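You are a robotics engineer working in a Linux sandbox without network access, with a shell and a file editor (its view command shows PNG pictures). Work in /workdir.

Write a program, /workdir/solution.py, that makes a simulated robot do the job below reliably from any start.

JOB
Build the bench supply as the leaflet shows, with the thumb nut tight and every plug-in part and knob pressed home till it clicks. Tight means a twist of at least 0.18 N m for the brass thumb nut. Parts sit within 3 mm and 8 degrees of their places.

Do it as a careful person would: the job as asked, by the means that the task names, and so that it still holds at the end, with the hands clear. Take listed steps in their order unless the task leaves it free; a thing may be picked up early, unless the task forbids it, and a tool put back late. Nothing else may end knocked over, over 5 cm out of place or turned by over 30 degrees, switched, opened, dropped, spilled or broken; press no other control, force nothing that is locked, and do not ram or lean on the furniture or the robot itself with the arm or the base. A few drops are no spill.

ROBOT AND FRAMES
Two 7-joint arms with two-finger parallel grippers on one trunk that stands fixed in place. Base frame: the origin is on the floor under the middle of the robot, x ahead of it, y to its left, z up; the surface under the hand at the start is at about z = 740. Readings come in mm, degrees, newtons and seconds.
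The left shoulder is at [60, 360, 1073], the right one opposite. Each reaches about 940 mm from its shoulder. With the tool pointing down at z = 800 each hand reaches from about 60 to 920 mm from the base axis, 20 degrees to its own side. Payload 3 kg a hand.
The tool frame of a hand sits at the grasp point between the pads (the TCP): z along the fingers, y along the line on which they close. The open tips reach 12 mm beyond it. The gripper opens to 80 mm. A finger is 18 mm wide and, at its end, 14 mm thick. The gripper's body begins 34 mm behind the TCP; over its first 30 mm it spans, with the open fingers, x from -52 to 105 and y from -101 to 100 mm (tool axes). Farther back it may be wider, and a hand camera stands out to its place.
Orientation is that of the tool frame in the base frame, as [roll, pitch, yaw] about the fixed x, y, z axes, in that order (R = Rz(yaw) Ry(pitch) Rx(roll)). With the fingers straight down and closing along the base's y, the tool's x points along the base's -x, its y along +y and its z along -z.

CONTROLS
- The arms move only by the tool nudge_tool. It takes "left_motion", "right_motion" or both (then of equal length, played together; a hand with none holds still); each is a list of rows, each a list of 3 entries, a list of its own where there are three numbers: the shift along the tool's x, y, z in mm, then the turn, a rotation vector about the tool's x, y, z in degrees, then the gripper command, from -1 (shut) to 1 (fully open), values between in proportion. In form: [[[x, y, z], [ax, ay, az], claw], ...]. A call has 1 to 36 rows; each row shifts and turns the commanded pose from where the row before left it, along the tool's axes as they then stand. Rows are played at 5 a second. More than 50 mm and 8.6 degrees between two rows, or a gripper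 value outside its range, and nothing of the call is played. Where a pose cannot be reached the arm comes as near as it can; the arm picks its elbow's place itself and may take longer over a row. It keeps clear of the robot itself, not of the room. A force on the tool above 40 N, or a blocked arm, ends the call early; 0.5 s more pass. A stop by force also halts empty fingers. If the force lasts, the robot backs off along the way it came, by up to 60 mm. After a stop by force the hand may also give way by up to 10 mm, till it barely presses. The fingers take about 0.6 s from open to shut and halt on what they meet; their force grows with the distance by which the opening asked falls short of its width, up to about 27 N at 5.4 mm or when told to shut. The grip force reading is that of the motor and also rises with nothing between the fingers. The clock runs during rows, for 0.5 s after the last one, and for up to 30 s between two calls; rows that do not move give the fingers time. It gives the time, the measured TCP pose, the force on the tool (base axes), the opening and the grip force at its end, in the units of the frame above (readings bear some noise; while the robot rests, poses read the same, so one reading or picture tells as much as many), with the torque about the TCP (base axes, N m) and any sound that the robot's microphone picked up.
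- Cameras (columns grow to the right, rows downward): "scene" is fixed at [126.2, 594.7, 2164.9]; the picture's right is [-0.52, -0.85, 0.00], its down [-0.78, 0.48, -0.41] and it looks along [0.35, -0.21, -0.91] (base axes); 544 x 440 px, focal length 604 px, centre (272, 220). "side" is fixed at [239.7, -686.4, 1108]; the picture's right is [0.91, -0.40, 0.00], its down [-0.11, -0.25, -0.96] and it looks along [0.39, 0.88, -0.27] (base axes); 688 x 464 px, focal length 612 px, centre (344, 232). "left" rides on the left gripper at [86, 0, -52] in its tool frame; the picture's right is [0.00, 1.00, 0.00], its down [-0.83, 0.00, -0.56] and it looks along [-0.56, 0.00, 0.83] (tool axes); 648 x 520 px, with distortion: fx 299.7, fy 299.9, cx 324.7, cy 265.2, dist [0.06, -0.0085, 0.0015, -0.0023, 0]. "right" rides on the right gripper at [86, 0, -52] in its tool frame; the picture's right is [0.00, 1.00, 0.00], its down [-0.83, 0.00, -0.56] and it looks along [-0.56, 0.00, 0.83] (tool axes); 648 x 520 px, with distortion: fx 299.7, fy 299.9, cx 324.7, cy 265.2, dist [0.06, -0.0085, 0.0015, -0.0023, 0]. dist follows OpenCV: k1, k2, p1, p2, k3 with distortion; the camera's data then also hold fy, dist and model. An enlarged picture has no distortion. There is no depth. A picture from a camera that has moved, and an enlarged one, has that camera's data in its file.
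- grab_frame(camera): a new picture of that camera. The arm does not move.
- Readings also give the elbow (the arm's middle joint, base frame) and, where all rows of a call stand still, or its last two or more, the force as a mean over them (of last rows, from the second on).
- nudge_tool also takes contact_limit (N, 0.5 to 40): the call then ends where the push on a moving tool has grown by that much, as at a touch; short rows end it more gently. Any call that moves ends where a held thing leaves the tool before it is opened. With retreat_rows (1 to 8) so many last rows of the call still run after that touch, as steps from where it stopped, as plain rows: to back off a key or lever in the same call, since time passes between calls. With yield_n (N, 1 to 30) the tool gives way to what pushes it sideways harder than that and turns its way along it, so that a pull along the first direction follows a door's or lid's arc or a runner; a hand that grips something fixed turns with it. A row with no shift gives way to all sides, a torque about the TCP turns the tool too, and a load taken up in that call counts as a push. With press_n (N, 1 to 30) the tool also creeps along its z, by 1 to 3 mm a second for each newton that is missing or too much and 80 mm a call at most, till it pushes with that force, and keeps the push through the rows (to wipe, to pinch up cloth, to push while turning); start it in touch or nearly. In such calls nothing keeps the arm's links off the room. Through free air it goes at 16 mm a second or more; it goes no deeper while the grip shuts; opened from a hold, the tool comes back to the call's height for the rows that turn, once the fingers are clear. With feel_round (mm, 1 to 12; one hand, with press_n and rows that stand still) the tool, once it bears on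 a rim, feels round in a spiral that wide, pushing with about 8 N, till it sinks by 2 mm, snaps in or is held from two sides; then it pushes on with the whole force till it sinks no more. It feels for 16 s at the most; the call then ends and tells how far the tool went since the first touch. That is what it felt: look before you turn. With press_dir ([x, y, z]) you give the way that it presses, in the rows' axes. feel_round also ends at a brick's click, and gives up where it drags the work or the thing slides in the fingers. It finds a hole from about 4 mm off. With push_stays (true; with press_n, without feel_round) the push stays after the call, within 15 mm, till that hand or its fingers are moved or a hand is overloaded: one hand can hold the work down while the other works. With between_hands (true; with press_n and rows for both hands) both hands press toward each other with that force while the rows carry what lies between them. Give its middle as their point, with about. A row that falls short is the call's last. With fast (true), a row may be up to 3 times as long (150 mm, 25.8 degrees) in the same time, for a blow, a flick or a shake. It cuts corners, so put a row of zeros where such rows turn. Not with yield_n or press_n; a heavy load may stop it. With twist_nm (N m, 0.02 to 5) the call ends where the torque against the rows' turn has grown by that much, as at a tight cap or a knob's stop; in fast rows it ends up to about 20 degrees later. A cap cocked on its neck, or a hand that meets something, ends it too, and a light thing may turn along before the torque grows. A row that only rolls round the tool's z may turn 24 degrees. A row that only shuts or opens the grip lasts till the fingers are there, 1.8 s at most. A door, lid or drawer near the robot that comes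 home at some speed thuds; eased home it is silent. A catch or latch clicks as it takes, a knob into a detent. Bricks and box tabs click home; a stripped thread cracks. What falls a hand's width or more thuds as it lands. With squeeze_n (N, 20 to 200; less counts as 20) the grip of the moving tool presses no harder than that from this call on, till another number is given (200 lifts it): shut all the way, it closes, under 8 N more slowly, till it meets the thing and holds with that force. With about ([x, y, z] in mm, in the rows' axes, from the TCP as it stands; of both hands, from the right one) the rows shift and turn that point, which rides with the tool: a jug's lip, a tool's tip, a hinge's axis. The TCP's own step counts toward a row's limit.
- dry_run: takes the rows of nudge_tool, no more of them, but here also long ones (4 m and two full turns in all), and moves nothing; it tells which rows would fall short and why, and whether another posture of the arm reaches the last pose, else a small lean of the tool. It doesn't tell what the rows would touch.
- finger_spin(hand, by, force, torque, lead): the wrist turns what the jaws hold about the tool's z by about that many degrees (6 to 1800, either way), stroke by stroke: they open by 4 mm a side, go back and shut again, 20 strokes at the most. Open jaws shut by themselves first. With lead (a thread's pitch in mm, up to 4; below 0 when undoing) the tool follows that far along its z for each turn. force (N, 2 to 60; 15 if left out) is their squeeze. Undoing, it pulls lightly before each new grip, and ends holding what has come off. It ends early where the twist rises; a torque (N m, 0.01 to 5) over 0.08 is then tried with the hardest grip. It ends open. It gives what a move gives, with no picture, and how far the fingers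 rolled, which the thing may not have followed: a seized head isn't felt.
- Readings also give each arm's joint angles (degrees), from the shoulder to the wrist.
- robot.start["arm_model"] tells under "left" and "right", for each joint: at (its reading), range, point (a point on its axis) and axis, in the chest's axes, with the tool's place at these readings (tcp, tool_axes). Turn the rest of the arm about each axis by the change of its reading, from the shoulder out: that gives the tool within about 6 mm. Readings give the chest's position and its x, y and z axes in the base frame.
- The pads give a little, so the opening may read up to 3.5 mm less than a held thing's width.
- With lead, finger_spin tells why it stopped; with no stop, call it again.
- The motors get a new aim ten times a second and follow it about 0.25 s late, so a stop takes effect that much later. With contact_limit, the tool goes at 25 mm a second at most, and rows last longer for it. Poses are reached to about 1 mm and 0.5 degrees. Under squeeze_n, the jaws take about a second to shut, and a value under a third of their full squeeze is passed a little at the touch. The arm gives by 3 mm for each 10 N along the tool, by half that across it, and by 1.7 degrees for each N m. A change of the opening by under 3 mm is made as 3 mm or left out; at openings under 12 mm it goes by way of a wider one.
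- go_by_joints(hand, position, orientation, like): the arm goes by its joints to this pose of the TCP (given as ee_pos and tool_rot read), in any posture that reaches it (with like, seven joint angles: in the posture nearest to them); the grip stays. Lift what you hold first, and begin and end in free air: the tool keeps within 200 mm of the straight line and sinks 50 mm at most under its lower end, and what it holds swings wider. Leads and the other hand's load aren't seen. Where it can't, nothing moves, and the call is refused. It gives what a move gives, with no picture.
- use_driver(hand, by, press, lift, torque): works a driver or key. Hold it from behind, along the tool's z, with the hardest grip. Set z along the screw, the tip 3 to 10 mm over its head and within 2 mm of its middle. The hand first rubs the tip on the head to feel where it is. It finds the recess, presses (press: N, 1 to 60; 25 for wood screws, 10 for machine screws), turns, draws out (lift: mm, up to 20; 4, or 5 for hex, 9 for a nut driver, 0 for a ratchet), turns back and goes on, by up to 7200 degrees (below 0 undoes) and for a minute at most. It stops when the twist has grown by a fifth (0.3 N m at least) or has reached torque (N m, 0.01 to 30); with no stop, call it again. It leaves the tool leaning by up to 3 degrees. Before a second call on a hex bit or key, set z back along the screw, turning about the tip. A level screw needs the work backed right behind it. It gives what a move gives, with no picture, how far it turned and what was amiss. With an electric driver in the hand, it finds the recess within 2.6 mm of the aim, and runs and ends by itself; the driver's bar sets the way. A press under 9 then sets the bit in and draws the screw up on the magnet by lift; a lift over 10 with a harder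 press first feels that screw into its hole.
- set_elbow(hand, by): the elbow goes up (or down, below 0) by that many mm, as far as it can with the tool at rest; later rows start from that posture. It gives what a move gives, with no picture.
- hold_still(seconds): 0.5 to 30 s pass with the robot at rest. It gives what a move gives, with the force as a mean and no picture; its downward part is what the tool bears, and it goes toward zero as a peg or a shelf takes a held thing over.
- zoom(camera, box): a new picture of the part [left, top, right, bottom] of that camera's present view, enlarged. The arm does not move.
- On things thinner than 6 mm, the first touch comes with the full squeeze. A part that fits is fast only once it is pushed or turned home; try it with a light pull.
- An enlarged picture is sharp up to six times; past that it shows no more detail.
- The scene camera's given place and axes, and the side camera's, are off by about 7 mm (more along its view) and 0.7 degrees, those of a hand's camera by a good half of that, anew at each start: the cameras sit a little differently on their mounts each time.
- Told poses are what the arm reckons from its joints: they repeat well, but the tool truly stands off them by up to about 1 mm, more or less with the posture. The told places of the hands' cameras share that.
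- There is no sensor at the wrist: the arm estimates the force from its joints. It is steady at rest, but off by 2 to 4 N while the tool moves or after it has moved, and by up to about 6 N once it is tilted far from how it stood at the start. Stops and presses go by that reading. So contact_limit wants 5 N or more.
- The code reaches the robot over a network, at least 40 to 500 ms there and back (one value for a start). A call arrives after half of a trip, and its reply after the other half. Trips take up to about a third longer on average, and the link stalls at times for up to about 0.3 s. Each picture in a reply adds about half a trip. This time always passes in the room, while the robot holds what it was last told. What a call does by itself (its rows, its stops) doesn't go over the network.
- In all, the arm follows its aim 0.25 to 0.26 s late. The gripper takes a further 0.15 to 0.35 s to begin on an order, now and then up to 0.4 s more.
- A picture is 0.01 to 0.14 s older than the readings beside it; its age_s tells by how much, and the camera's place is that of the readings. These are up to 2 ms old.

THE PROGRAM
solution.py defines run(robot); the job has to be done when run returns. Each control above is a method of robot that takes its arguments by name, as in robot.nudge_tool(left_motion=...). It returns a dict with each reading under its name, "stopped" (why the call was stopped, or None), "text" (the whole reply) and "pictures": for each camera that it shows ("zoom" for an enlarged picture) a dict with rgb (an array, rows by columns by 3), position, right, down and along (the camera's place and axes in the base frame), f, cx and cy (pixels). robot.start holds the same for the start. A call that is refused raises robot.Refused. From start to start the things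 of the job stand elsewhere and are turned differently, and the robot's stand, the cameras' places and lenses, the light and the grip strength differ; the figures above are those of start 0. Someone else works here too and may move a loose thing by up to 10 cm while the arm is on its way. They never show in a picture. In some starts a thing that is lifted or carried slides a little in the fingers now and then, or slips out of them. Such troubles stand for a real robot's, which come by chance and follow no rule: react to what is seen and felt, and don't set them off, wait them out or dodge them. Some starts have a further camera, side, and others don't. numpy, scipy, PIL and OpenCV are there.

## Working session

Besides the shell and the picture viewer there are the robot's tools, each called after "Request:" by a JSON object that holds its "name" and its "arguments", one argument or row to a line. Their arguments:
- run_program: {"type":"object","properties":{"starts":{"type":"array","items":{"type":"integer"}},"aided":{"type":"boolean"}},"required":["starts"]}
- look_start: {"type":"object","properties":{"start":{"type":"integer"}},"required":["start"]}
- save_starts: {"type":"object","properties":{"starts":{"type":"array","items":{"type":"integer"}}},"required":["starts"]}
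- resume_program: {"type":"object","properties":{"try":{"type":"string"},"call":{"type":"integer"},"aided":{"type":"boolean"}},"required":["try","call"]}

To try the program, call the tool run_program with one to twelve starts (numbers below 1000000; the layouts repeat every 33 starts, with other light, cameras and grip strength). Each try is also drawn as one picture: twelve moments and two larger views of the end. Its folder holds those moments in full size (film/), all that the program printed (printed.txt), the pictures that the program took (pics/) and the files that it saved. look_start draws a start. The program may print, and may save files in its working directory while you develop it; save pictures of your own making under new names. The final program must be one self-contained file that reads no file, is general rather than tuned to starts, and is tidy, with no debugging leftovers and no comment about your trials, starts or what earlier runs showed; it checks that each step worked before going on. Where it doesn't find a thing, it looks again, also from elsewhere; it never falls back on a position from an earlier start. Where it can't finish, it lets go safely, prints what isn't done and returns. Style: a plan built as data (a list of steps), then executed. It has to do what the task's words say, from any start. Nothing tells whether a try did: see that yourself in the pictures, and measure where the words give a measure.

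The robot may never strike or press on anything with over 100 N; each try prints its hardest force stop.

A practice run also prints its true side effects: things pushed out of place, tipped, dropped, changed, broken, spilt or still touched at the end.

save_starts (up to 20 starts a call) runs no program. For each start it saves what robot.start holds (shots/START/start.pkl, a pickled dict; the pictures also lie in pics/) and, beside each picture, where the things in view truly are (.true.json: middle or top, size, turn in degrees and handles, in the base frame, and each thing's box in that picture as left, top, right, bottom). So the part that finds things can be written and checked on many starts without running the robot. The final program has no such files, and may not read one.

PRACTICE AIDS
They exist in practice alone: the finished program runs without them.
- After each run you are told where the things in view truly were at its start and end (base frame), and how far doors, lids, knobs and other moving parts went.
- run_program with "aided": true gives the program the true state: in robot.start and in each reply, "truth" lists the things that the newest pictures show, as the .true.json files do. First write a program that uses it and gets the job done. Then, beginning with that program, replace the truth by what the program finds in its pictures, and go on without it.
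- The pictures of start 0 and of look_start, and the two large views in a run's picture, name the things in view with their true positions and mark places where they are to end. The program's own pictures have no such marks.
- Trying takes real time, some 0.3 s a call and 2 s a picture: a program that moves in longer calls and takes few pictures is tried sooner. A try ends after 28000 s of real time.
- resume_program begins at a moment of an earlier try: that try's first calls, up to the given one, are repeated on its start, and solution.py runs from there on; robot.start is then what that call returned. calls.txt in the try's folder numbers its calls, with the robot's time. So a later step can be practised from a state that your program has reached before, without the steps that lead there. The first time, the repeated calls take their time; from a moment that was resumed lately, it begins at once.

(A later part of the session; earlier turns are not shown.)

View /workdir/pics/a.png

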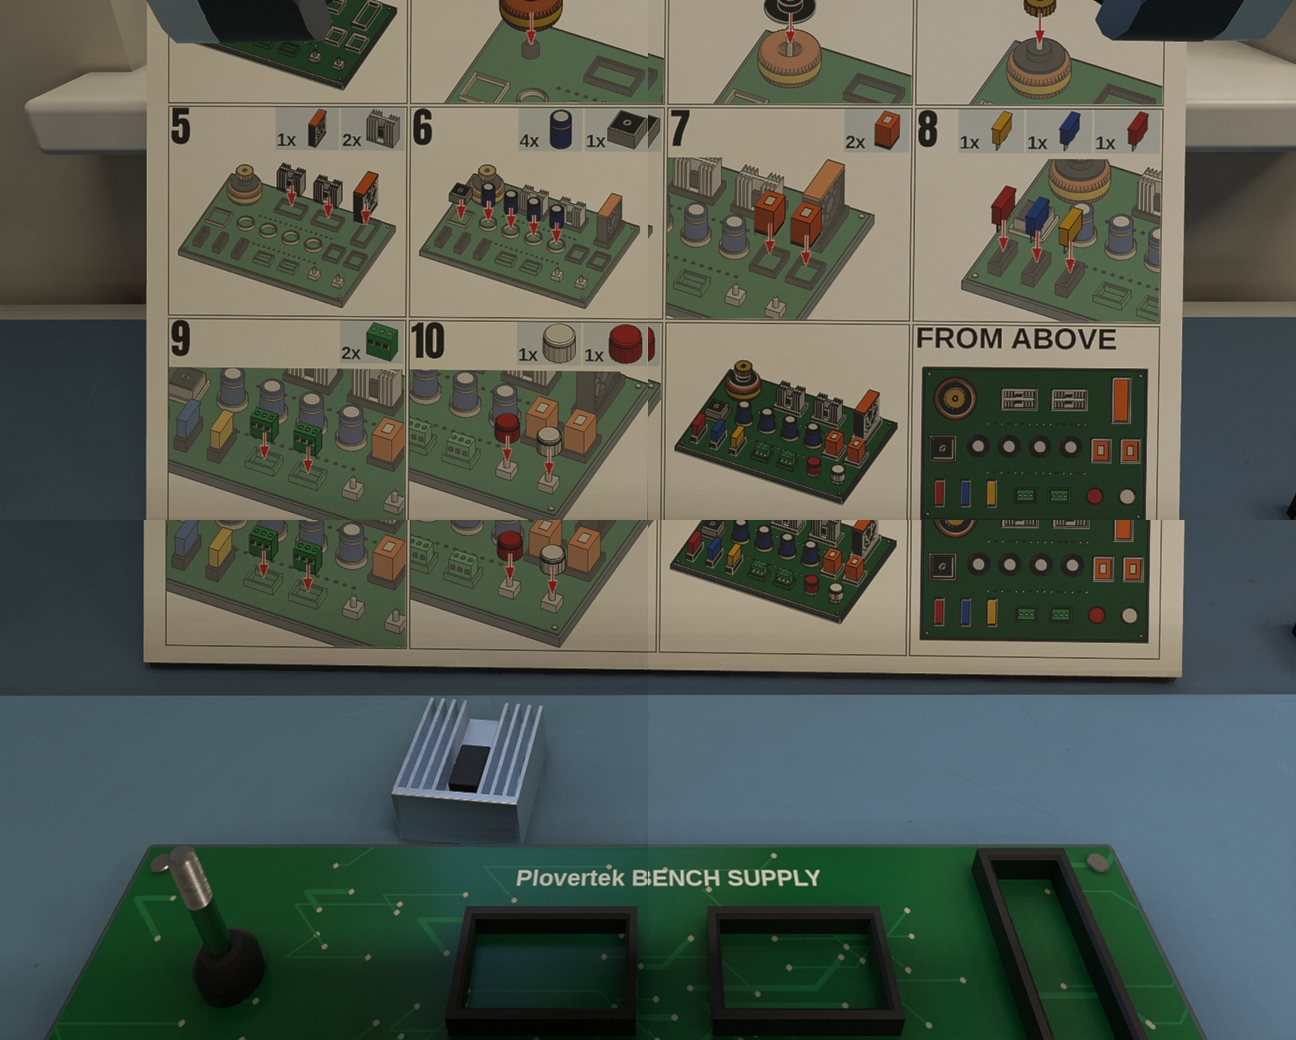

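View /workdir/runs/003_start0/pics/010_zoom.png

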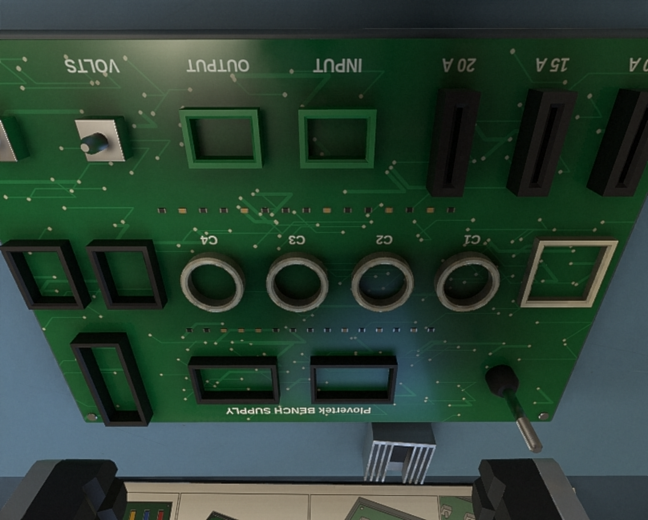

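View /workdir/runs/003_start0/pics/003_left.png

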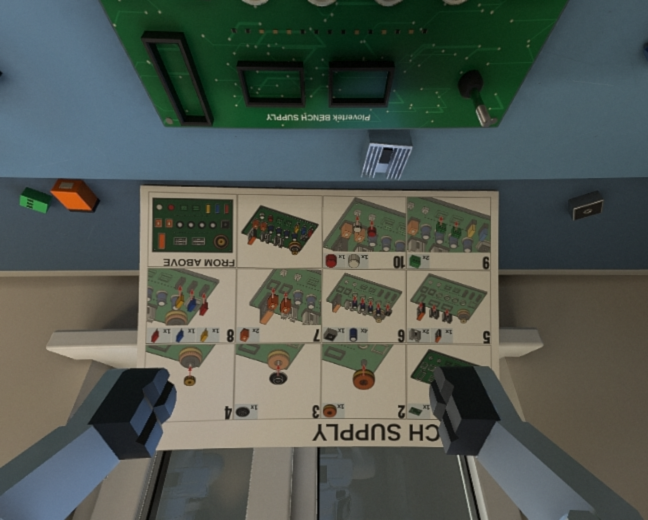

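```bash
cd /workdir; python3 -c "
from PIL import Image
import pickle, json
W=Image.new('RGB',(544*3,440*4))
for s in range(12):
    st=pickle.load(open(f'shots/{s}/start.pkl','rb'))
    W.paste(Image.fromarray(st['pictures']['scene']['rgb']),((s%3)*544,(s//3)*440))
    print(s, list(st['pictures']), st['pictures']['scene']['position'], st['left_ee_pos'], st['right_ee_pos'], st['chest position'], st['pictures']['left']['rgb'].shape, st['pictures']['left']['f'],st['pictures']['left'].get('dist'), st['pictures']['scene']['rgb'].shape,st['pictures']['scene']['f'])
W.save('pics/a.png')
for s in range(12):
    print(s)
    seen=set()
    for c in ['scene','left','right','side']:
        try: T=json.load(open(f'shots/{s}/pics/000_{c}.true.json'))['things']
        except: continue
        for t in T:
            k=(t['name'],tuple(t['centre']))
            if k in seen: continue
            seen.add(k)
            if s<4 or t['name']=='supply chassis': print('  ',t['name'],t['centre'],t['size'],t['yaw'],t['tilt'],t['foot_top_z'], [k for k in t if k not in ('name','centre','size','yaw','tilt','foot_top_z','box')])
"
```

```text
0 ['scene', 'right', 'left', 'side'] [ 126.2  594.7 2164.9] [473.2, 421.9, 1045.6] [546.2, -14.6, 1021.4] [-0.1, 0.1, 1073.2] (520, 648, 3) 299.7 [ 0.06   -0.0085  0.0015 -0.0023  0.    ] (440, 544, 3) 604.4
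1 ['scene', 'right', 'left', 'side'] [ 835.6  587.7 1838. ] [443.8, 363.4, 1017.5] [611.3, 6.2, 1018.3] [0.2, -0.1, 1073.0] (520, 648, 3) 299.7 [ 0.06   -0.0085  0.0015 -0.0023  0.    ] (440, 544, 3) 382.4
2 ['scene', 'right', 'left', 'side'] [ 460.6  319.1 1875.5] [461.0, 491.9, 1087.2] [485.1, 4.9, 1066.6] [-0.1, 0.1, 1073.1] (520, 648, 3) 299.7 [ 0.06   -0.0085  0.0015 -0.0023  0.    ] (440, 544, 3) 475.2
3 ['scene', 'right', 'left', 'side'] [ 173.1  361.  1852.8] [385.7, 409.9, 1081.9] [409.1, 37.3, 1071.3] [0.1, 0.0, 1073.0] (520, 648, 3) 299.7 [ 0.06   -0.0085  0.0015 -0.0023  0.    ] (440, 544, 3) 538.4
4 ['scene', 'right', 'left', 'side'] [ 813.6   73.7 1856.5] [541.6, 429.2, 1039.3] [479.7, -73.9, 1026.0] [0.0, -0.0, 1073.2] (520, 648, 3) 299.7 [ 0.06   -0.0085  0.0015 -0.0023  0.    ] (440, 544, 3) 481.1
5 ['scene', 'right', 'left', 'side'] [ 700.6  309.4 1880.2] [483.6, 490.4, 1062.6] [594.3, -30.2, 1058.4] [0.1, -0.0, 1073.1] (520, 648, 3) 299.7 [ 0.06   -0.0085  0.0015 -0.0023  0.    ] (440, 544, 3) 432.7
6 ['scene', 'right', 'left', 'side'] [ 751.1  290.  1889.6] [411.4, 344.4, 1077.7] [484.2, 27.2, 1070.7] [0.1, 0.0, 1073.0] (520, 648, 3) 299.7 [ 0.06   -0.0085  0.0015 -0.0023  0.    ] (440, 544, 3) 490.2
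7 ['scene', 'right', 'left', 'side'] [ 293.7  403.  1895.8] [388.4, 458.2, 1063.2] [592.1, -13.1, 1021.1] [-0.2, 0.0, 1072.8] (520, 648, 3) 299.7 [ 0.06   -0.0085  0.0015 -0.0023  0.    ] (440, 544, 3) 541.3
8 ['scene', 'right', 'left', 'side'] [ 355.8  375.1 1894.4] [408.0, 448.8, 1088.3] [533.4, -28.9, 1042.3] [-0.1, 0.1, 1072.9] (520, 648, 3) 299.7 [ 0.06   -0.0085  0.0015 -0.0023  0.    ] (440, 544, 3) 567.0
9 ['scene', 'right', 'left', 'side'] [ 883.4  193.  1845.5] [586.0, 367.7, 1086.1] [633.8, -140.4, 1076.1] [0.1, 0.2, 1073.1] (520, 648, 3) 299.7 [ 0.06   -0.0085  0.0015 -0.0023  0.    ] (440, 544, 3) 515.9
10 ['scene', 'right', 'left', 'side'] [ 654.8  386.1 1887.7] [426.0, 528.9, 1091.8] [592.0, 12.0, 1094.7] [0.1, -0.2, 1073.2] (520, 648, 3) 299.7 [ 0.06   -0.0085  0.0015 -0.0023  0.    ] (440, 544, 3) 475.8
11 ['scene', 'right', 'left', 'side'] [ 542.   590.3 2285.7] [445.0, 516.5, 1021.2] [405.7, 64.2, 1066.5] [-0.1, -0.1, 1072.9] (520, 648, 3) 299.7 [ 0.06   -0.0085  0.0015 -0.0023  0.    ] (440, 544, 3) 593.6
0
   supply chassis [616.0, 244.0, 786.0] [292.0, 202.0, 68.0] -90.0 0 [752.0, 820.0] []
   ring transformer [762.0, 639.0, 766.0] [56.0, 56.0, 28.0] -91.0 0 [752.0, 780.0] []
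   clamp disc [507.0, 661.0, 753.0] [46.0, 46.0, 12.0] -36.0 18 [737.0, 769.0] []
   brass thumb nut [673.0, 688.0, 747.0] [28.0, 28.0, 15.0] -153.0 0 [740.0, 755.0] []
   finned regulator [746.0, 296.0, 763.0] [40.0, 22.0, 40.0] 84.0 90 [752.0, 774.0] []
   finned regulator [442.0, -42.0, 751.0] [40.0, 22.0, 40.0] -120.0 90 [740.0, 762.0] []
   fan cassette [671.0, -48.0, 761.0] [18.0, 54.0, 64.0] 102.0 90 [752.0, 770.0] []
   square rectifier [839.0, 561.0, 748.0] [28.0, 28.0, 16.0] 34.0 0 [740.0, 756.0] []
   blue capacitor [577.0, 635.0, 763.0] [22.0, 22.0, 36.0] 113.0 90 [752.0, 774.0] []
   blue capacitor [435.0, 622.0, 751.0] [22.0, 22.0, 36.0] -53.0 90 [736.0, 766.0] []
   blue capacitor [614.0, 587.0, 763.0] [22.0, 22.0, 36.0] 114.0 90 [749.0, 777.0] []
   blue capacitor [655.0, 486.0, 763.0] [22.0, 22.0, 36.0] -127.0 90 [751.0, 775.0] []
   orange relay [819.0, -51.0, 750.0] [20.0, 26.0, 34.0] -4.0 90 [740.0, 760.0] []
   orange relay [793.0, -188.0, 750.0] [20.0, 26.0, 34.0] 136.0 90 [740.0, 760.0] []
   red blade fuse [487.0, 514.0, 755.0] [10.0, 30.0, 32.0] -180.0 117 [740.0, 770.0] []
   blue blade fuse [472.0, 187.0, 745.0] [10.0, 30.0, 32.0] -68.0 88 [739.0, 750.0] []
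1
   supply chassis [666.0, 244.0, 786.0] [292.0, 202.0, 68.0] -90.0 0 [752.0, 820.0] []
   ring transformer [767.0, 679.0, 754.0] [56.0, 56.0, 28.0] -46.0 0 [740.0, 768.0] []
   clamp disc [368.0, 389.0, 746.0] [46.0, 46.0, 12.0] -174.0 0 [740.0, 752.0] []
   brass thumb nut [585.0, 500.0, 759.0] [28.0, 28.0, 15.0] -134.0 0 [752.0, 767.0] []
   finned regulator [506.0, 220.0, 751.0] [40.0, 22.0, 40.0] -11.0 90 [740.0, 762.0] []
   finned regulator [714.0, 42.0, 763.0] [40.0, 22.0, 40.0] -118.0 90 [752.0, 774.0] []
   fan cassette [639.0, 2.0, 761.0] [18.0, 54.0, 64.0] -178.0 90 [752.0, 770.0] []
   square rectifier [836.0, 521.0, 760.0] [28.0, 28.0, 16.0] 39.0 0 [752.0, 768.0] []
   blue capacitor [552.0, 494.0, 763.0] [22.0, 22.0, 36.0] 35.0 90 [752.0, 774.0] []
   blue capacitor [517.0, 571.0, 751.0] [22.0, 22.0, 36.0] -176.0 90 [735.0, 766.0] []
   blue capacitor [729.0, 460.0, 763.0] [22.0, 22.0, 36.0] 33.0 90 [752.0, 774.0] []
   blue capacitor [498.0, 418.0, 751.0] [22.0, 22.0, 36.0] -23.0 90 [740.0, 762.0] []
   orange relay [583.0, -86.0, 762.0] [20.0, 26.0, 34.0] -177.0 90 [752.0, 772.0] []
   orange relay [522.0, 115.0, 750.0] [20.0, 26.0, 34.0] 4.0 90 [740.0, 760.0] []
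   red blade fuse [668.0, 585.0, 757.0] [10.0, 30.0, 32.0] 57.0 88 [751.0, 762.0] []
   blue blade fuse [511.0, 278.0, 745.0] [10.0, 30.0, 32.0] -133.0 88 [739.0, 750.0] []
2
   supply chassis [616.0, 244.0, 786.0] [292.0, 202.0, 68.0] -90.0 0 [752.0, 820.0] []
   ring transformer [714.0, 551.0, 766.0] [56.0, 56.0, 28.0] -107.0 0 [752.0, 780.0] []
   clamp disc [831.0, 527.0, 746.0] [46.0, 46.0, 12.0] 130.0 0 [740.0, 752.0] []
   brass thumb nut [689.0, 475.0, 759.0] [28.0, 28.0, 15.0] 54.0 0 [752.0, 767.0] []
   finned regulator [454.0, 3.0, 751.0] [40.0, 22.0, 40.0] 85.0 90 [740.0, 762.0] []
   finned regulator [584.0, -144.0, 763.0] [40.0, 22.0, 40.0] 155.0 90 [752.0, 774.0] []
   fan cassette [681.0, -61.0, 761.0] [18.0, 54.0, 64.0] 130.0 90 [752.0, 770.0] []
   square rectifier [469.0, 393.0, 748.0] [28.0, 28.0, 16.0] 123.0 0 [740.0, 756.0] []
   blue capacitor [739.0, 677.0, 751.0] [22.0, 22.0, 36.0] -107.0 90 [740.0, 762.0] []
   blue capacitor [544.0, 496.0, 763.0] [22.0, 22.0, 36.0] 89.0 90 [752.0, 774.0] []
   blue capacitor [442.0, 336.0, 751.0] [22.0, 22.0, 36.0] 70.0 90 [740.0, 762.0] []
   blue capacitor [819.0, 649.0, 751.0] [22.0, 22.0, 36.0] -13.0 90 [740.0, 762.0] []
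   orange relay [470.0, 149.0, 756.0] [20.0, 26.0, 34.0] -162.0 112 [740.0, 771.0] []
   orange relay [456.0, -44.0, 750.0] [20.0, 26.0, 34.0] -107.0 90 [740.0, 760.0] []
   red blade fuse [581.0, 475.0, 757.0] [10.0, 30.0, 32.0] 121.0 88 [751.0, 762.0] []
   blue blade fuse [575.0, 661.0, 745.0] [10.0, 30.0, 32.0] 4.0 88 [739.0, 750.0] []
3
   supply chassis [616.0, 294.0, 786.0] [292.0, 202.0, 68.0] -90.0 0 [752.0, 820.0] []
   ring transformer [780.0, 711.0, 761.0] [56.0, 56.0, 28.0] -106.0 17 [738.0, 785.0] []
   clamp disc [757.0, 542.0, 758.0] [46.0, 46.0, 12.0] 96.0 0 [752.0, 764.0] []
   brass thumb nut [728.0, 650.0, 759.0] [28.0, 28.0, 15.0] 170.0 0 [752.0, 767.0] []
   finned regulator [477.0, 190.0, 759.0] [40.0, 22.0, 40.0] -151.0 98 [740.0, 778.0] []
   finned regulator [577.0, 121.0, 763.0] [40.0, 22.0, 40.0] -24.0 90 [752.0, 774.0] []
   fan cassette [711.0, -147.0, 749.0] [18.0, 54.0, 64.0] 1.0 90 [740.0, 758.0] []
   square rectifier [673.0, 564.0, 760.0] [28.0, 28.0, 16.0] -8.0 0 [752.0, 768.0] []
   blue capacitor [441.0, 575.0, 751.0] [22.0, 22.0, 36.0] 19.0 90 [740.0, 762.0] []
   blue capacitor [705.0, 510.0, 763.0] [22.0, 22.0, 36.0] 81.0 90 [749.0, 777.0] []
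   blue capacitor [608.0, 668.0, 763.0] [22.0, 22.0, 36.0] 34.0 90 [750.0, 777.0] []
   blue capacitor [398.0, 438.0, 751.0] [22.0, 22.0, 36.0] -173.0 90 [737.0, 765.0] []
   orange relay [662.0, 64.0, 762.0] [20.0, 26.0, 34.0] 137.0 90 [752.0, 772.0] []
   orange relay [700.0, -70.0, 762.0] [20.0, 26.0, 34.0] -83.0 90 [752.0, 772.0] []
   red blade fuse [581.0, 722.0, 745.0] [10.0, 30.0, 32.0] -127.0 88 [739.0, 750.0] []
   blue blade fuse [488.0, 702.0, 750.0] [10.0, 30.0, 32.0] 140.0 109 [740.0, 760.0] []
4
   supply chassis [616.0, 194.0, 786.0] [292.0, 202.0, 68.0] -90.0 0 [752.0, 820.0] []
5
   supply chassis [608.0, 299.0, 786.0] [292.0, 202.0, 68.0] -179.0 0 [752.0, 820.0] []
6
   supply chassis [616.0, 194.0, 786.0] [292.0, 202.0, 68.0] -90.0 0 [752.0, 820.0] []
7
   supply chassis [616.0, 244.0, 786.0] [292.0, 202.0, 68.0] -90.0 0 [752.0, 820.0] []
8
   supply chassis [616.0, 244.0, 786.0] [292.0, 202.0, 68.0] -90.0 0 [752.0, 820.0] []
9
   supply chassis [666.0, 194.0, 786.0] [292.0, 202.0, 68.0] -90.0 0 [752.0, 820.0] []
10
   supply chassis [616.0, 294.0, 786.0] [292.0, 202.0, 68.0] -90.0 0 [752.0, 820.0] []
11
   supply chassis [616.0, 344.0, 786.0] [292.0, 202.0, 68.0] -90.0 0 [752.0, 820.0] []
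```

View /workdir/pics/a.png

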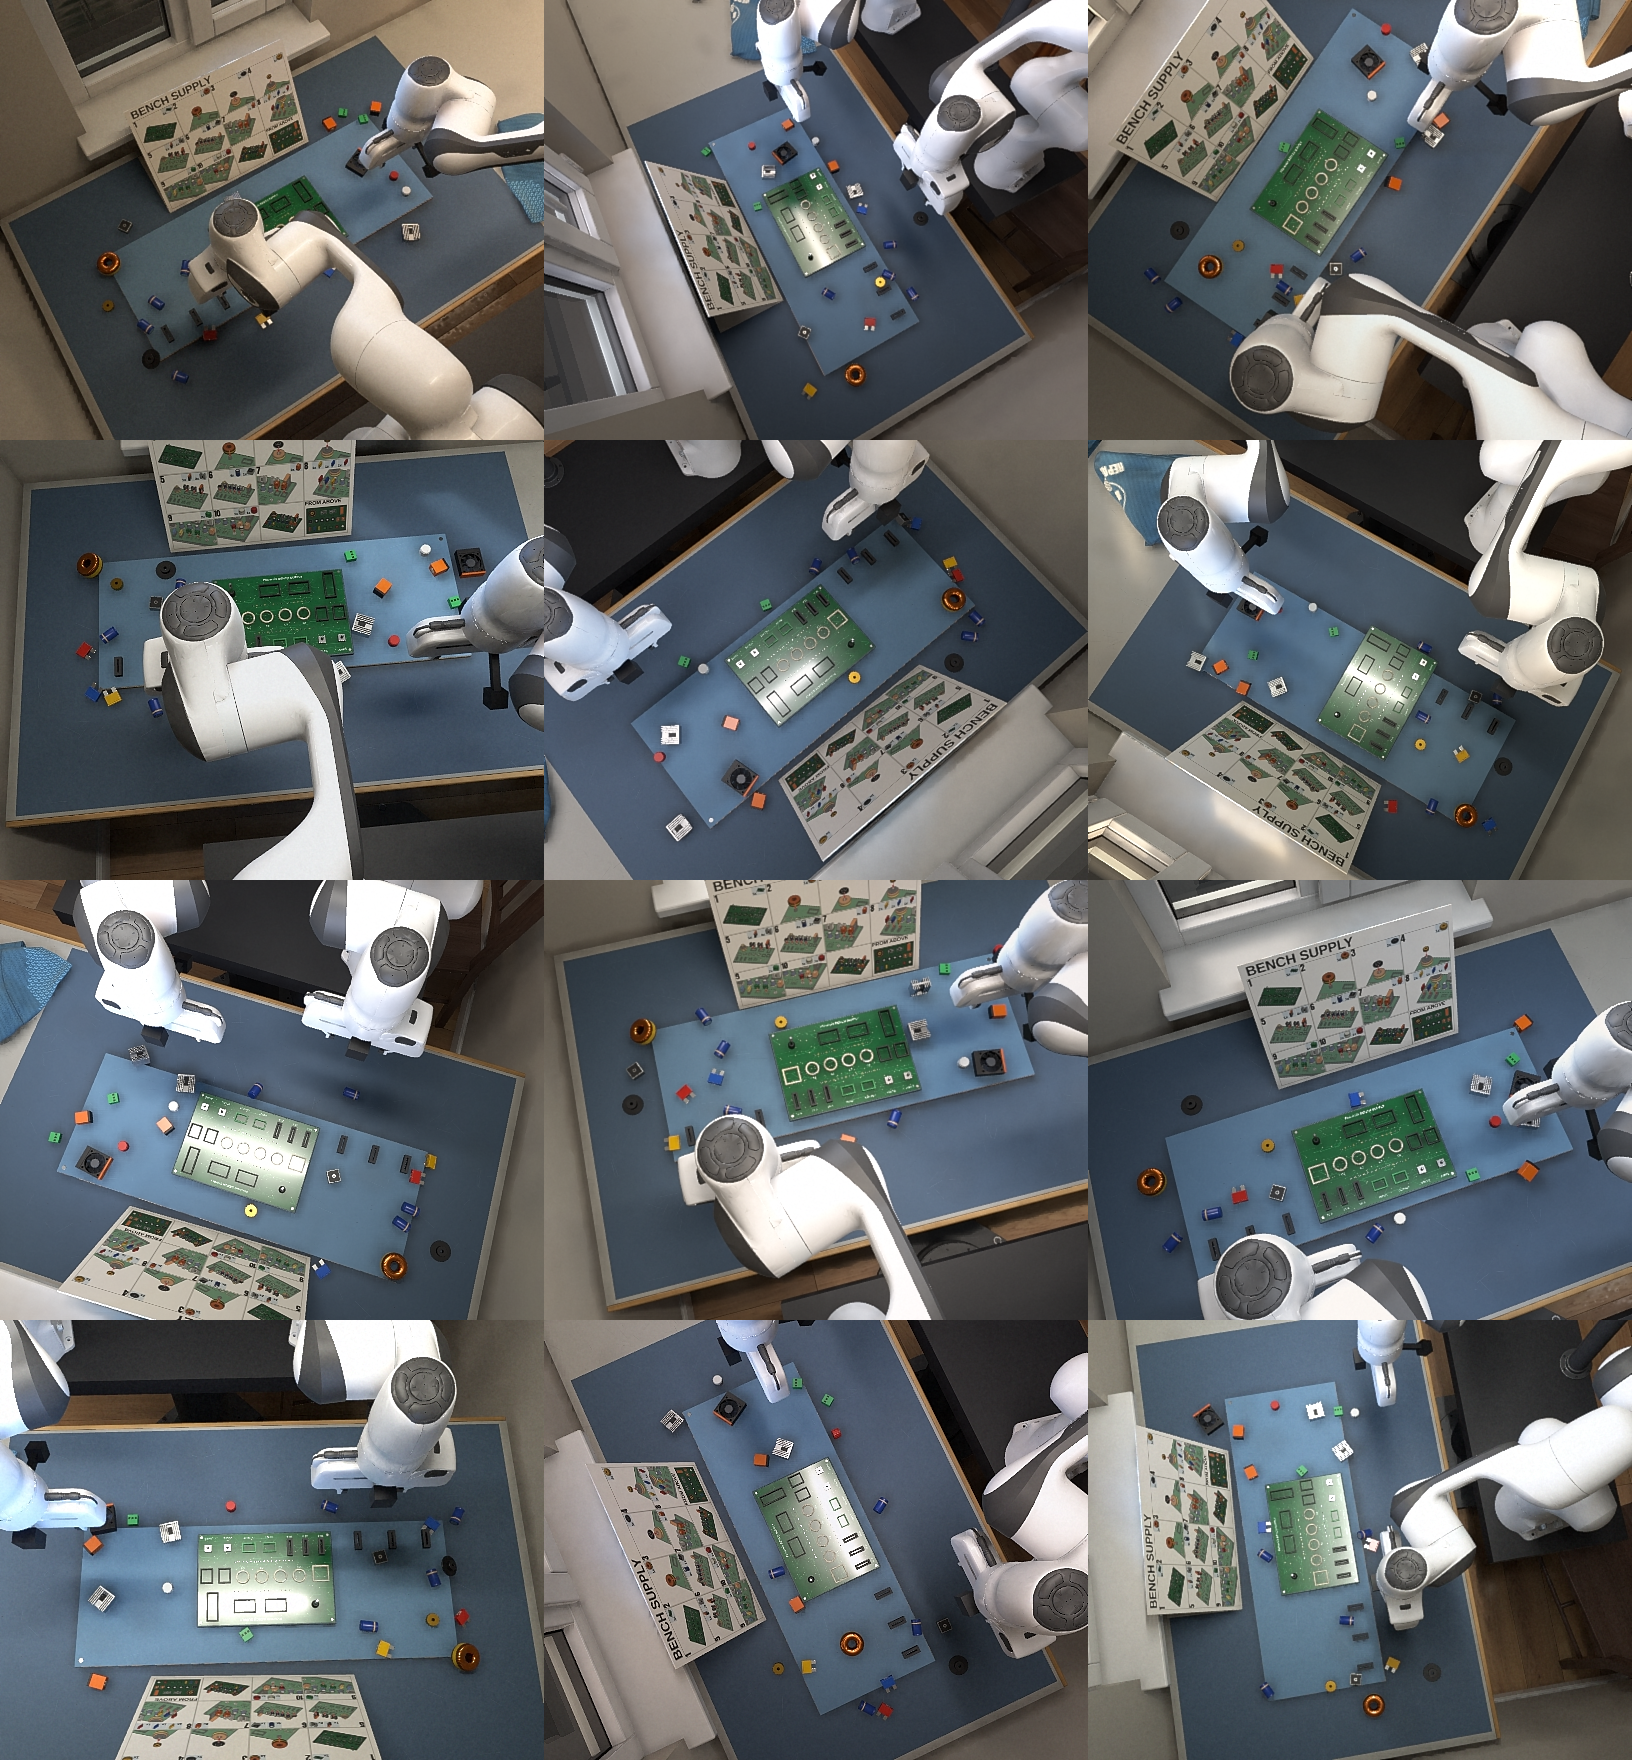

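```bash
mkdir -p /workdir/dev; cd /workdir; cat > dev/base.py <<'EOF'
import numpy as np, cv2, pickle, time
from scipy.spatial.transform import Rotation as Rot
D = np.diag([-1., 1, -1])
def rot(ax, a): return Rot.from_euler(ax, a, degrees=True).as_matrix()
def pose(r, h):
    return np.array(r[h+'_ee_pos'], float), Rot.from_euler('xyz', r[h+'_tool_rot'], degrees=True).as_matrix()

def rows_to(p0, R0, p1, R1, g, step=40, ang=8):
    rv = Rot.from_matrix(R0.T @ R1).as_rotvec()
    n = int(max(1, np.ceil(np.linalg.norm(p1-p0)/step), np.ceil(np.degrees(np.linalg.norm(rv))/ang)))
    rows = []
    R = R0
    for i in range(n):
        rows.append([list(R.T @ (p1-p0)/n), list(np.degrees(rv)/n), g])
        R = R @ Rot.from_rotvec(rv/n).as_matrix()
    return rows

class X:
    def __init__(s, robot):
        s.robot = robot; s.r = robot.start; s.g = {'left': 1.0, 'right': 1.0}; s.n = 0
        s.cmd = {h: pose(s.r, h) for h in s.g}
        for h in s.g: s.g[h] = float(np.clip(s.r[h+'_opening']/40-1, -1, 1))
    def show(s, h, tag=''):
        r = s.r
        print(tag, 't', r['t'], h, r[h+'_ee_pos'], r[h+'_tool_rot'], 'F', r[h+'_wrist_force'], 'M', r[h+'_moment'], 'op', r[h+'_opening'], r[h+'_grasp_force'], 'q', r[h+'_joint angles'], 'stop', r['stopped'])
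        extra = [l for l in r['text'].split('\n') if not l.startswith(('t:', 'left_', 'right_', 'chest', 'left joints', 'right joints', 'truth'))]
        if extra: print('     ', extra)
    def go(s, h, p, R=None, g=None, step=40, **kw):
        if g is not None: s.g[h] = g
        p0, R0 = s.cmd[h]
        R = R0 if R is None else R
        p = np.array(p, float)
        rows = rows_to(p0, R0, p, R, s.g[h], step)
        for i in range(0, len(rows), 34):
            s.r = s.robot.nudge_tool(**{h+'_motion': rows[i:i+34] + ([[[0,0,0],[0,0,0],s.g[h]]]*2 if i+34 >= len(rows) else [])}, **kw)
            if s.r['stopped']: break
        s.cmd[h] = (p, R) if not s.r['stopped'] else pose(s.r, h)
        s.show(h, 'go')
    def grip(s, h, g, **kw):
        s.g[h] = g
        s.r = s.robot.nudge_tool(**{h+'_motion': [[[0,0,0],[0,0,0],g]]*3}, **kw)
        s.show(h, 'grip')
    def save(s, name, pic):
        pic = dict(pic); pic['tool'] = {h: pose(s.r, h) for h in s.g}; pic['open'] = {h: s.r[h+'_opening'] for h in s.g}
        pic['truth'] = s.r.get('truth')
        pickle.dump(pic, open(name+'.pkl', 'wb'))
        return pic
    def zoom_at(s, h, P, half, name):
        p, R = pose(s.r, h)
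        c = p + R @ np.array([86, 0, -52.]); Rc = R @ np.array([[0,1,0],[-.8265,0,-.563],[-.563,0,.8265]]).T
        q = Rc.T @ (np.array(P, float) - c)
        x, y = q[:2]/q[2]; k = 1+0.06*(x*x+y*y)
        u, v = 324.7+299.7*x*k, 265.2+299.9*y*k
        w = max(54, 299.7*half/q[2]); hh = w*520/648
        u = np.clip(u, w, 648-w); v = np.clip(v, hh, 520-hh)
        z = s.robot.zoom(camera=h, box=[int(u-w), int(v-hh), int(u+w), int(v+hh)])
        return s.save(name, z['pictures']['zoom'])
    def look(s, h, P, R, dist, half, name, off=-8):
        d = R @ rot('y', -34.3+off) @ np.array([0, 0, 1.])
        s.go(h, np.array(P) - dist*d - R @ np.array([86, 0, -52.]), R)
        return s.zoom_at(h, P, half, name)
EOF
cat dev/base.py > solution.py; cat >> solution.py <<'EOF'
def run(robot):
    x = X(robot)
    x.go('right', [500, -250, 1020], D)
    x.go('left', [640, 240, 1000], rot('y', -25) @ D)
    i = 0
    for v0, v1 in ((343, 420), (268, 345), (193, 270)):
        for u0 in (405, 320, 232, 145):
            if v0 == 343 and u0 in (405, 145): continue
            z = robot.zoom(camera='left', box=[u0-5, v0-3, u0+95, v1]); x.save('leaf%02d' % i, z['pictures']['zoom']); i += 1
    x.go('left', [650, 240, 1080], rot('y', -25) @ D)
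    z = robot.zoom(camera='left', box=[160, 220, 490, 400]); x.save('leaf%02d' % i, z['pictures']['zoom']); i += 1
    # gripper shape: left hand seen by right camera
    x.go('left', [520, 200, 950], D)
    x.go('right', [520, -150, 950], rot('z', 90) @ rot('y', -55) @ D)
    x.zoom_at('right', [500, 200, 1010], 150, 'hand0')
    x.go('left', [520, 200, 950], rot('z', 90) @ D)
    x.zoom_at('right', [500, 200, 1010], 150, 'hand1')
    x.go('left', [520, 200, 950], rot('z', -90) @ D)
    x.zoom_at('right', [500, 200, 1010], 150, 'hand2')
    x.zoom_at('right', [520, 200, 960], 60, 'hand3')
    x.go('left', [520, 200, 950], D, g=-0.5)
    x.zoom_at('right', [520, 200, 960], 60, 'hand4')
EOF
cat > dev/mont.py <<'EOF'
import sys, pickle, glob, numpy as np, cv2
def load(f):
    if f.endswith('.pkl'): return pickle.load(open(f,'rb'))['rgb']
    return cv2.imread(f)[:,:,::-1]
def mont(fs, cols, out='/workdir/pics/a.png', w=648, rot=True, gain=None, label=True):
    ims=[]
    for f in fs:
        a=load(f) if isinstance(f,str) else f
        if rot: a=a[::-1,::-1]
        a=cv2.resize(np.ascontiguousarray(a),(w,int(w*520/648)),interpolation=cv2.INTER_AREA)
        if gain: a=(255*(a/255.)**gain).astype(np.uint8)
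        if label and isinstance(f,str): cv2.putText(a,f.split('/')[-1][:-4],(3,14),0,0.5,(255,255,0),1)
        ims.append(a)
    while len(ims)%cols: ims.append(np.zeros_like(ims[0]))
    cv2.imwrite(out,np.vstack([np.hstack(ims[i:i+cols]) for i in range(0,len(ims),cols)])[:,:,::-1])
if __name__=='__main__':
    mont(sys.argv[4:], int(sys.argv[1]), w=int(sys.argv[2]), gain=float(sys.argv[3]))
EOF
```

```text
(no output)
```

Request:
{"name": "run_program", "arguments": {
  "starts": [0],
  "aided": true
}}

```text
start 0: the program ran to its end; ended at 29 s after 24 calls; force stops 0; side effects: none; picture: runs/004_start0/film.png
truly, at the start (base frame, mm): supply chassis middle [616.0, 244.0, 786.0], turned -90.0 degrees; ring transformer middle [762.0, 639.0, 766.0], turned -91.0 degrees; clamp disc middle [507.0, 661.0, 753.0], turned -36.0 degrees; brass thumb nut middle [673.0, 688.0, 747.0], turned -153.0 degrees; finned regulator middle [746.0, 296.0, 763.0], turned 84.0 degrees; finned regulator middle [442.0, -42.0, 751.0], turned -120.0 degrees; fan cassette middle [671.0, -48.0, 761.0], turned 102.0 degrees; square rectifier middle [839.0, 561.0, 748.0], turned 34.0 degrees; blue capacitor middle [577.0, 635.0, 763.0], turned 113.0 degrees; blue capacitor middle [435.0, 622.0, 751.0], turned -53.0 degrees; blue capacitor middle [614.0, 587.0, 763.0], turned 114.0 degrees; blue capacitor middle [655.0, 486.0, 763.0], turned -127.0 degrees; orange relay middle [819.0, -51.0, 750.0], turned -4.0 degrees; orange relay middle [793.0, -188.0, 750.0], turned 136.0 degrees; red blade fuse middle [487.0, 514.0, 755.0], turned -180.0 degrees; blue blade fuse middle [472.0, 187.0, 745.0], turned -68.0 degrees
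truly, at the end (base frame, mm): supply chassis middle [616.0, 244.0, 786.0], turned -90.0 degrees; ring transformer middle [762.0, 639.0, 766.0], turned -91.0 degrees; clamp disc middle [507.0, 661.0, 753.0], turned -36.0 degrees; brass thumb nut middle [673.0, 688.0, 747.0], turned -153.0 degrees; finned regulator middle [746.0, 296.0, 763.0], turned 84.0 degrees; finned regulator middle [442.0, -42.0, 751.0], turned -120.0 degrees; fan cassette middle [671.0, -48.0, 761.0], turned 102.0 degrees; square rectifier middle [839.0, 561.0, 748.0], turned 34.0 degrees; blue capacitor middle [577.0, 635.0, 763.0], turned 113.0 degrees; blue capacitor middle [435.0, 622.0, 751.0], turned -53.0 degrees; blue capacitor middle [614.0, 587.0, 763.0], turned 114.0 degrees; blue capacitor middle [655.0, 486.0, 763.0], turned -127.0 degrees; orange relay middle [819.0, -51.0, 750.0], turned -4.0 degrees; orange relay middle [793.0, -188.0, 750.0], turned 136.0 degrees; red blade fuse middle [487.0, 514.0, 755.0], turned -180.0 degrees; blue blade fuse middle [472.0, 187.0, 745.0], turned -68.0 degrees
go t 2.2 right [499.8, -250.3, 1020.2] [-180.0, 0.0, 180.0] F [-0.6, -0.6, 0.5] M [-0.2, -0.13, 0.02] op 79.9 0.0 q [18.6, -12.5, -4.5, 140.5, -1.2, 51.9, 14.9] stop None
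go t 4.7 left [639.9, 239.7, 999.8] [179.9, 24.9, 179.9] F [-0.4, 0.6, -0.1] M [-0.26, -0.05, -0.07] op 79.9 0.1 q [-4.5, 4.9, 15.6, 132.7, -18.3, 18.9, 26.7] stop None
go t 8.9 left [650.2, 240.0, 1080.1] [-180.0, 25.0, 179.9] F [2.0, -0.2, 0.8] M [-0.03, 0.28, -0.07] op 79.9 0.1 q [-4.6, -1.0, 16.5, 126.7, -9.5, 30.1, 19.0] stop None
go t 11.2 left [519.9, 199.5, 949.8] [-179.9, 0.1, -180.0] F [1.6, 2.6, -0.9] M [-0.38, 0.45, 0.02] op 79.9 0.0 q [-0.3, -0.1, 19.6, 138.5, 0.1, 41.4, 19.1] stop None
go t 14.8 right [519.6, -149.6, 950.3] [-179.8, 55.0, -90.1] F [-0.9, -1.9, -1.4] M [0.09, -0.3, -0.09] op 79.9 0.2 q [41.0, 5.9, -30.5, 138.4, 77.1, 58.7, -136.2] stop None
go t 18.5 left [520.0, 199.8, 949.8] [-180.0, -0.1, -90.0] F [0.6, 2.8, 0.6] M [-0.45, 0.08, -0.07] op 79.9 0.1 q [0.2, -0.1, 18.9, 138.5, 0.1, 41.5, 109.1] stop None
go t 24.4 left [520.3, 199.5, 949.8] [-180.0, -0.1, 90.0] F [-0.5, 2.7, 1.5] M [-0.37, -0.13, -0.07] op 79.9 0.1 q [1.5, 0.0, 17.7, 138.3, -0.2, 41.7, -70.6] stop None
go t 28.4 left [520.2, 199.7, 949.8] [179.9, 0.0, -179.9] F [1.8, 1.1, -0.9] M [-0.2, 0.22, -0.02] op 19.8 0.1 q [2.1, 0.0, 17.1, 138.4, -0.1, 41.6, 19.4] stop None
```

```bash
cd /workdir; ls runs/004_start0; python3 dev/mont.py 3 600 0.7 runs/004_start0/leaf0[0-8].pkl; cp pics/a.png pics/b.png;  python3 dev/mont.py 3 600 0.7 runs/004_start0/leaf09.pkl runs/004_start0/leaf10.pkl runs/004_start0/hand*.pkl
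```

```text
calls.txt
film
film.png
hand0.pkl
hand1.pkl
hand2.pkl
hand3.pkl
hand4.pkl
leaf00.pkl
leaf01.pkl
leaf02.pkl
leaf03.pkl
leaf04.pkl
leaf05.pkl
leaf06.pkl
leaf07.pkl
leaf08.pkl
leaf09.pkl
leaf10.pkl
pics
printed.txt
solution.py
```

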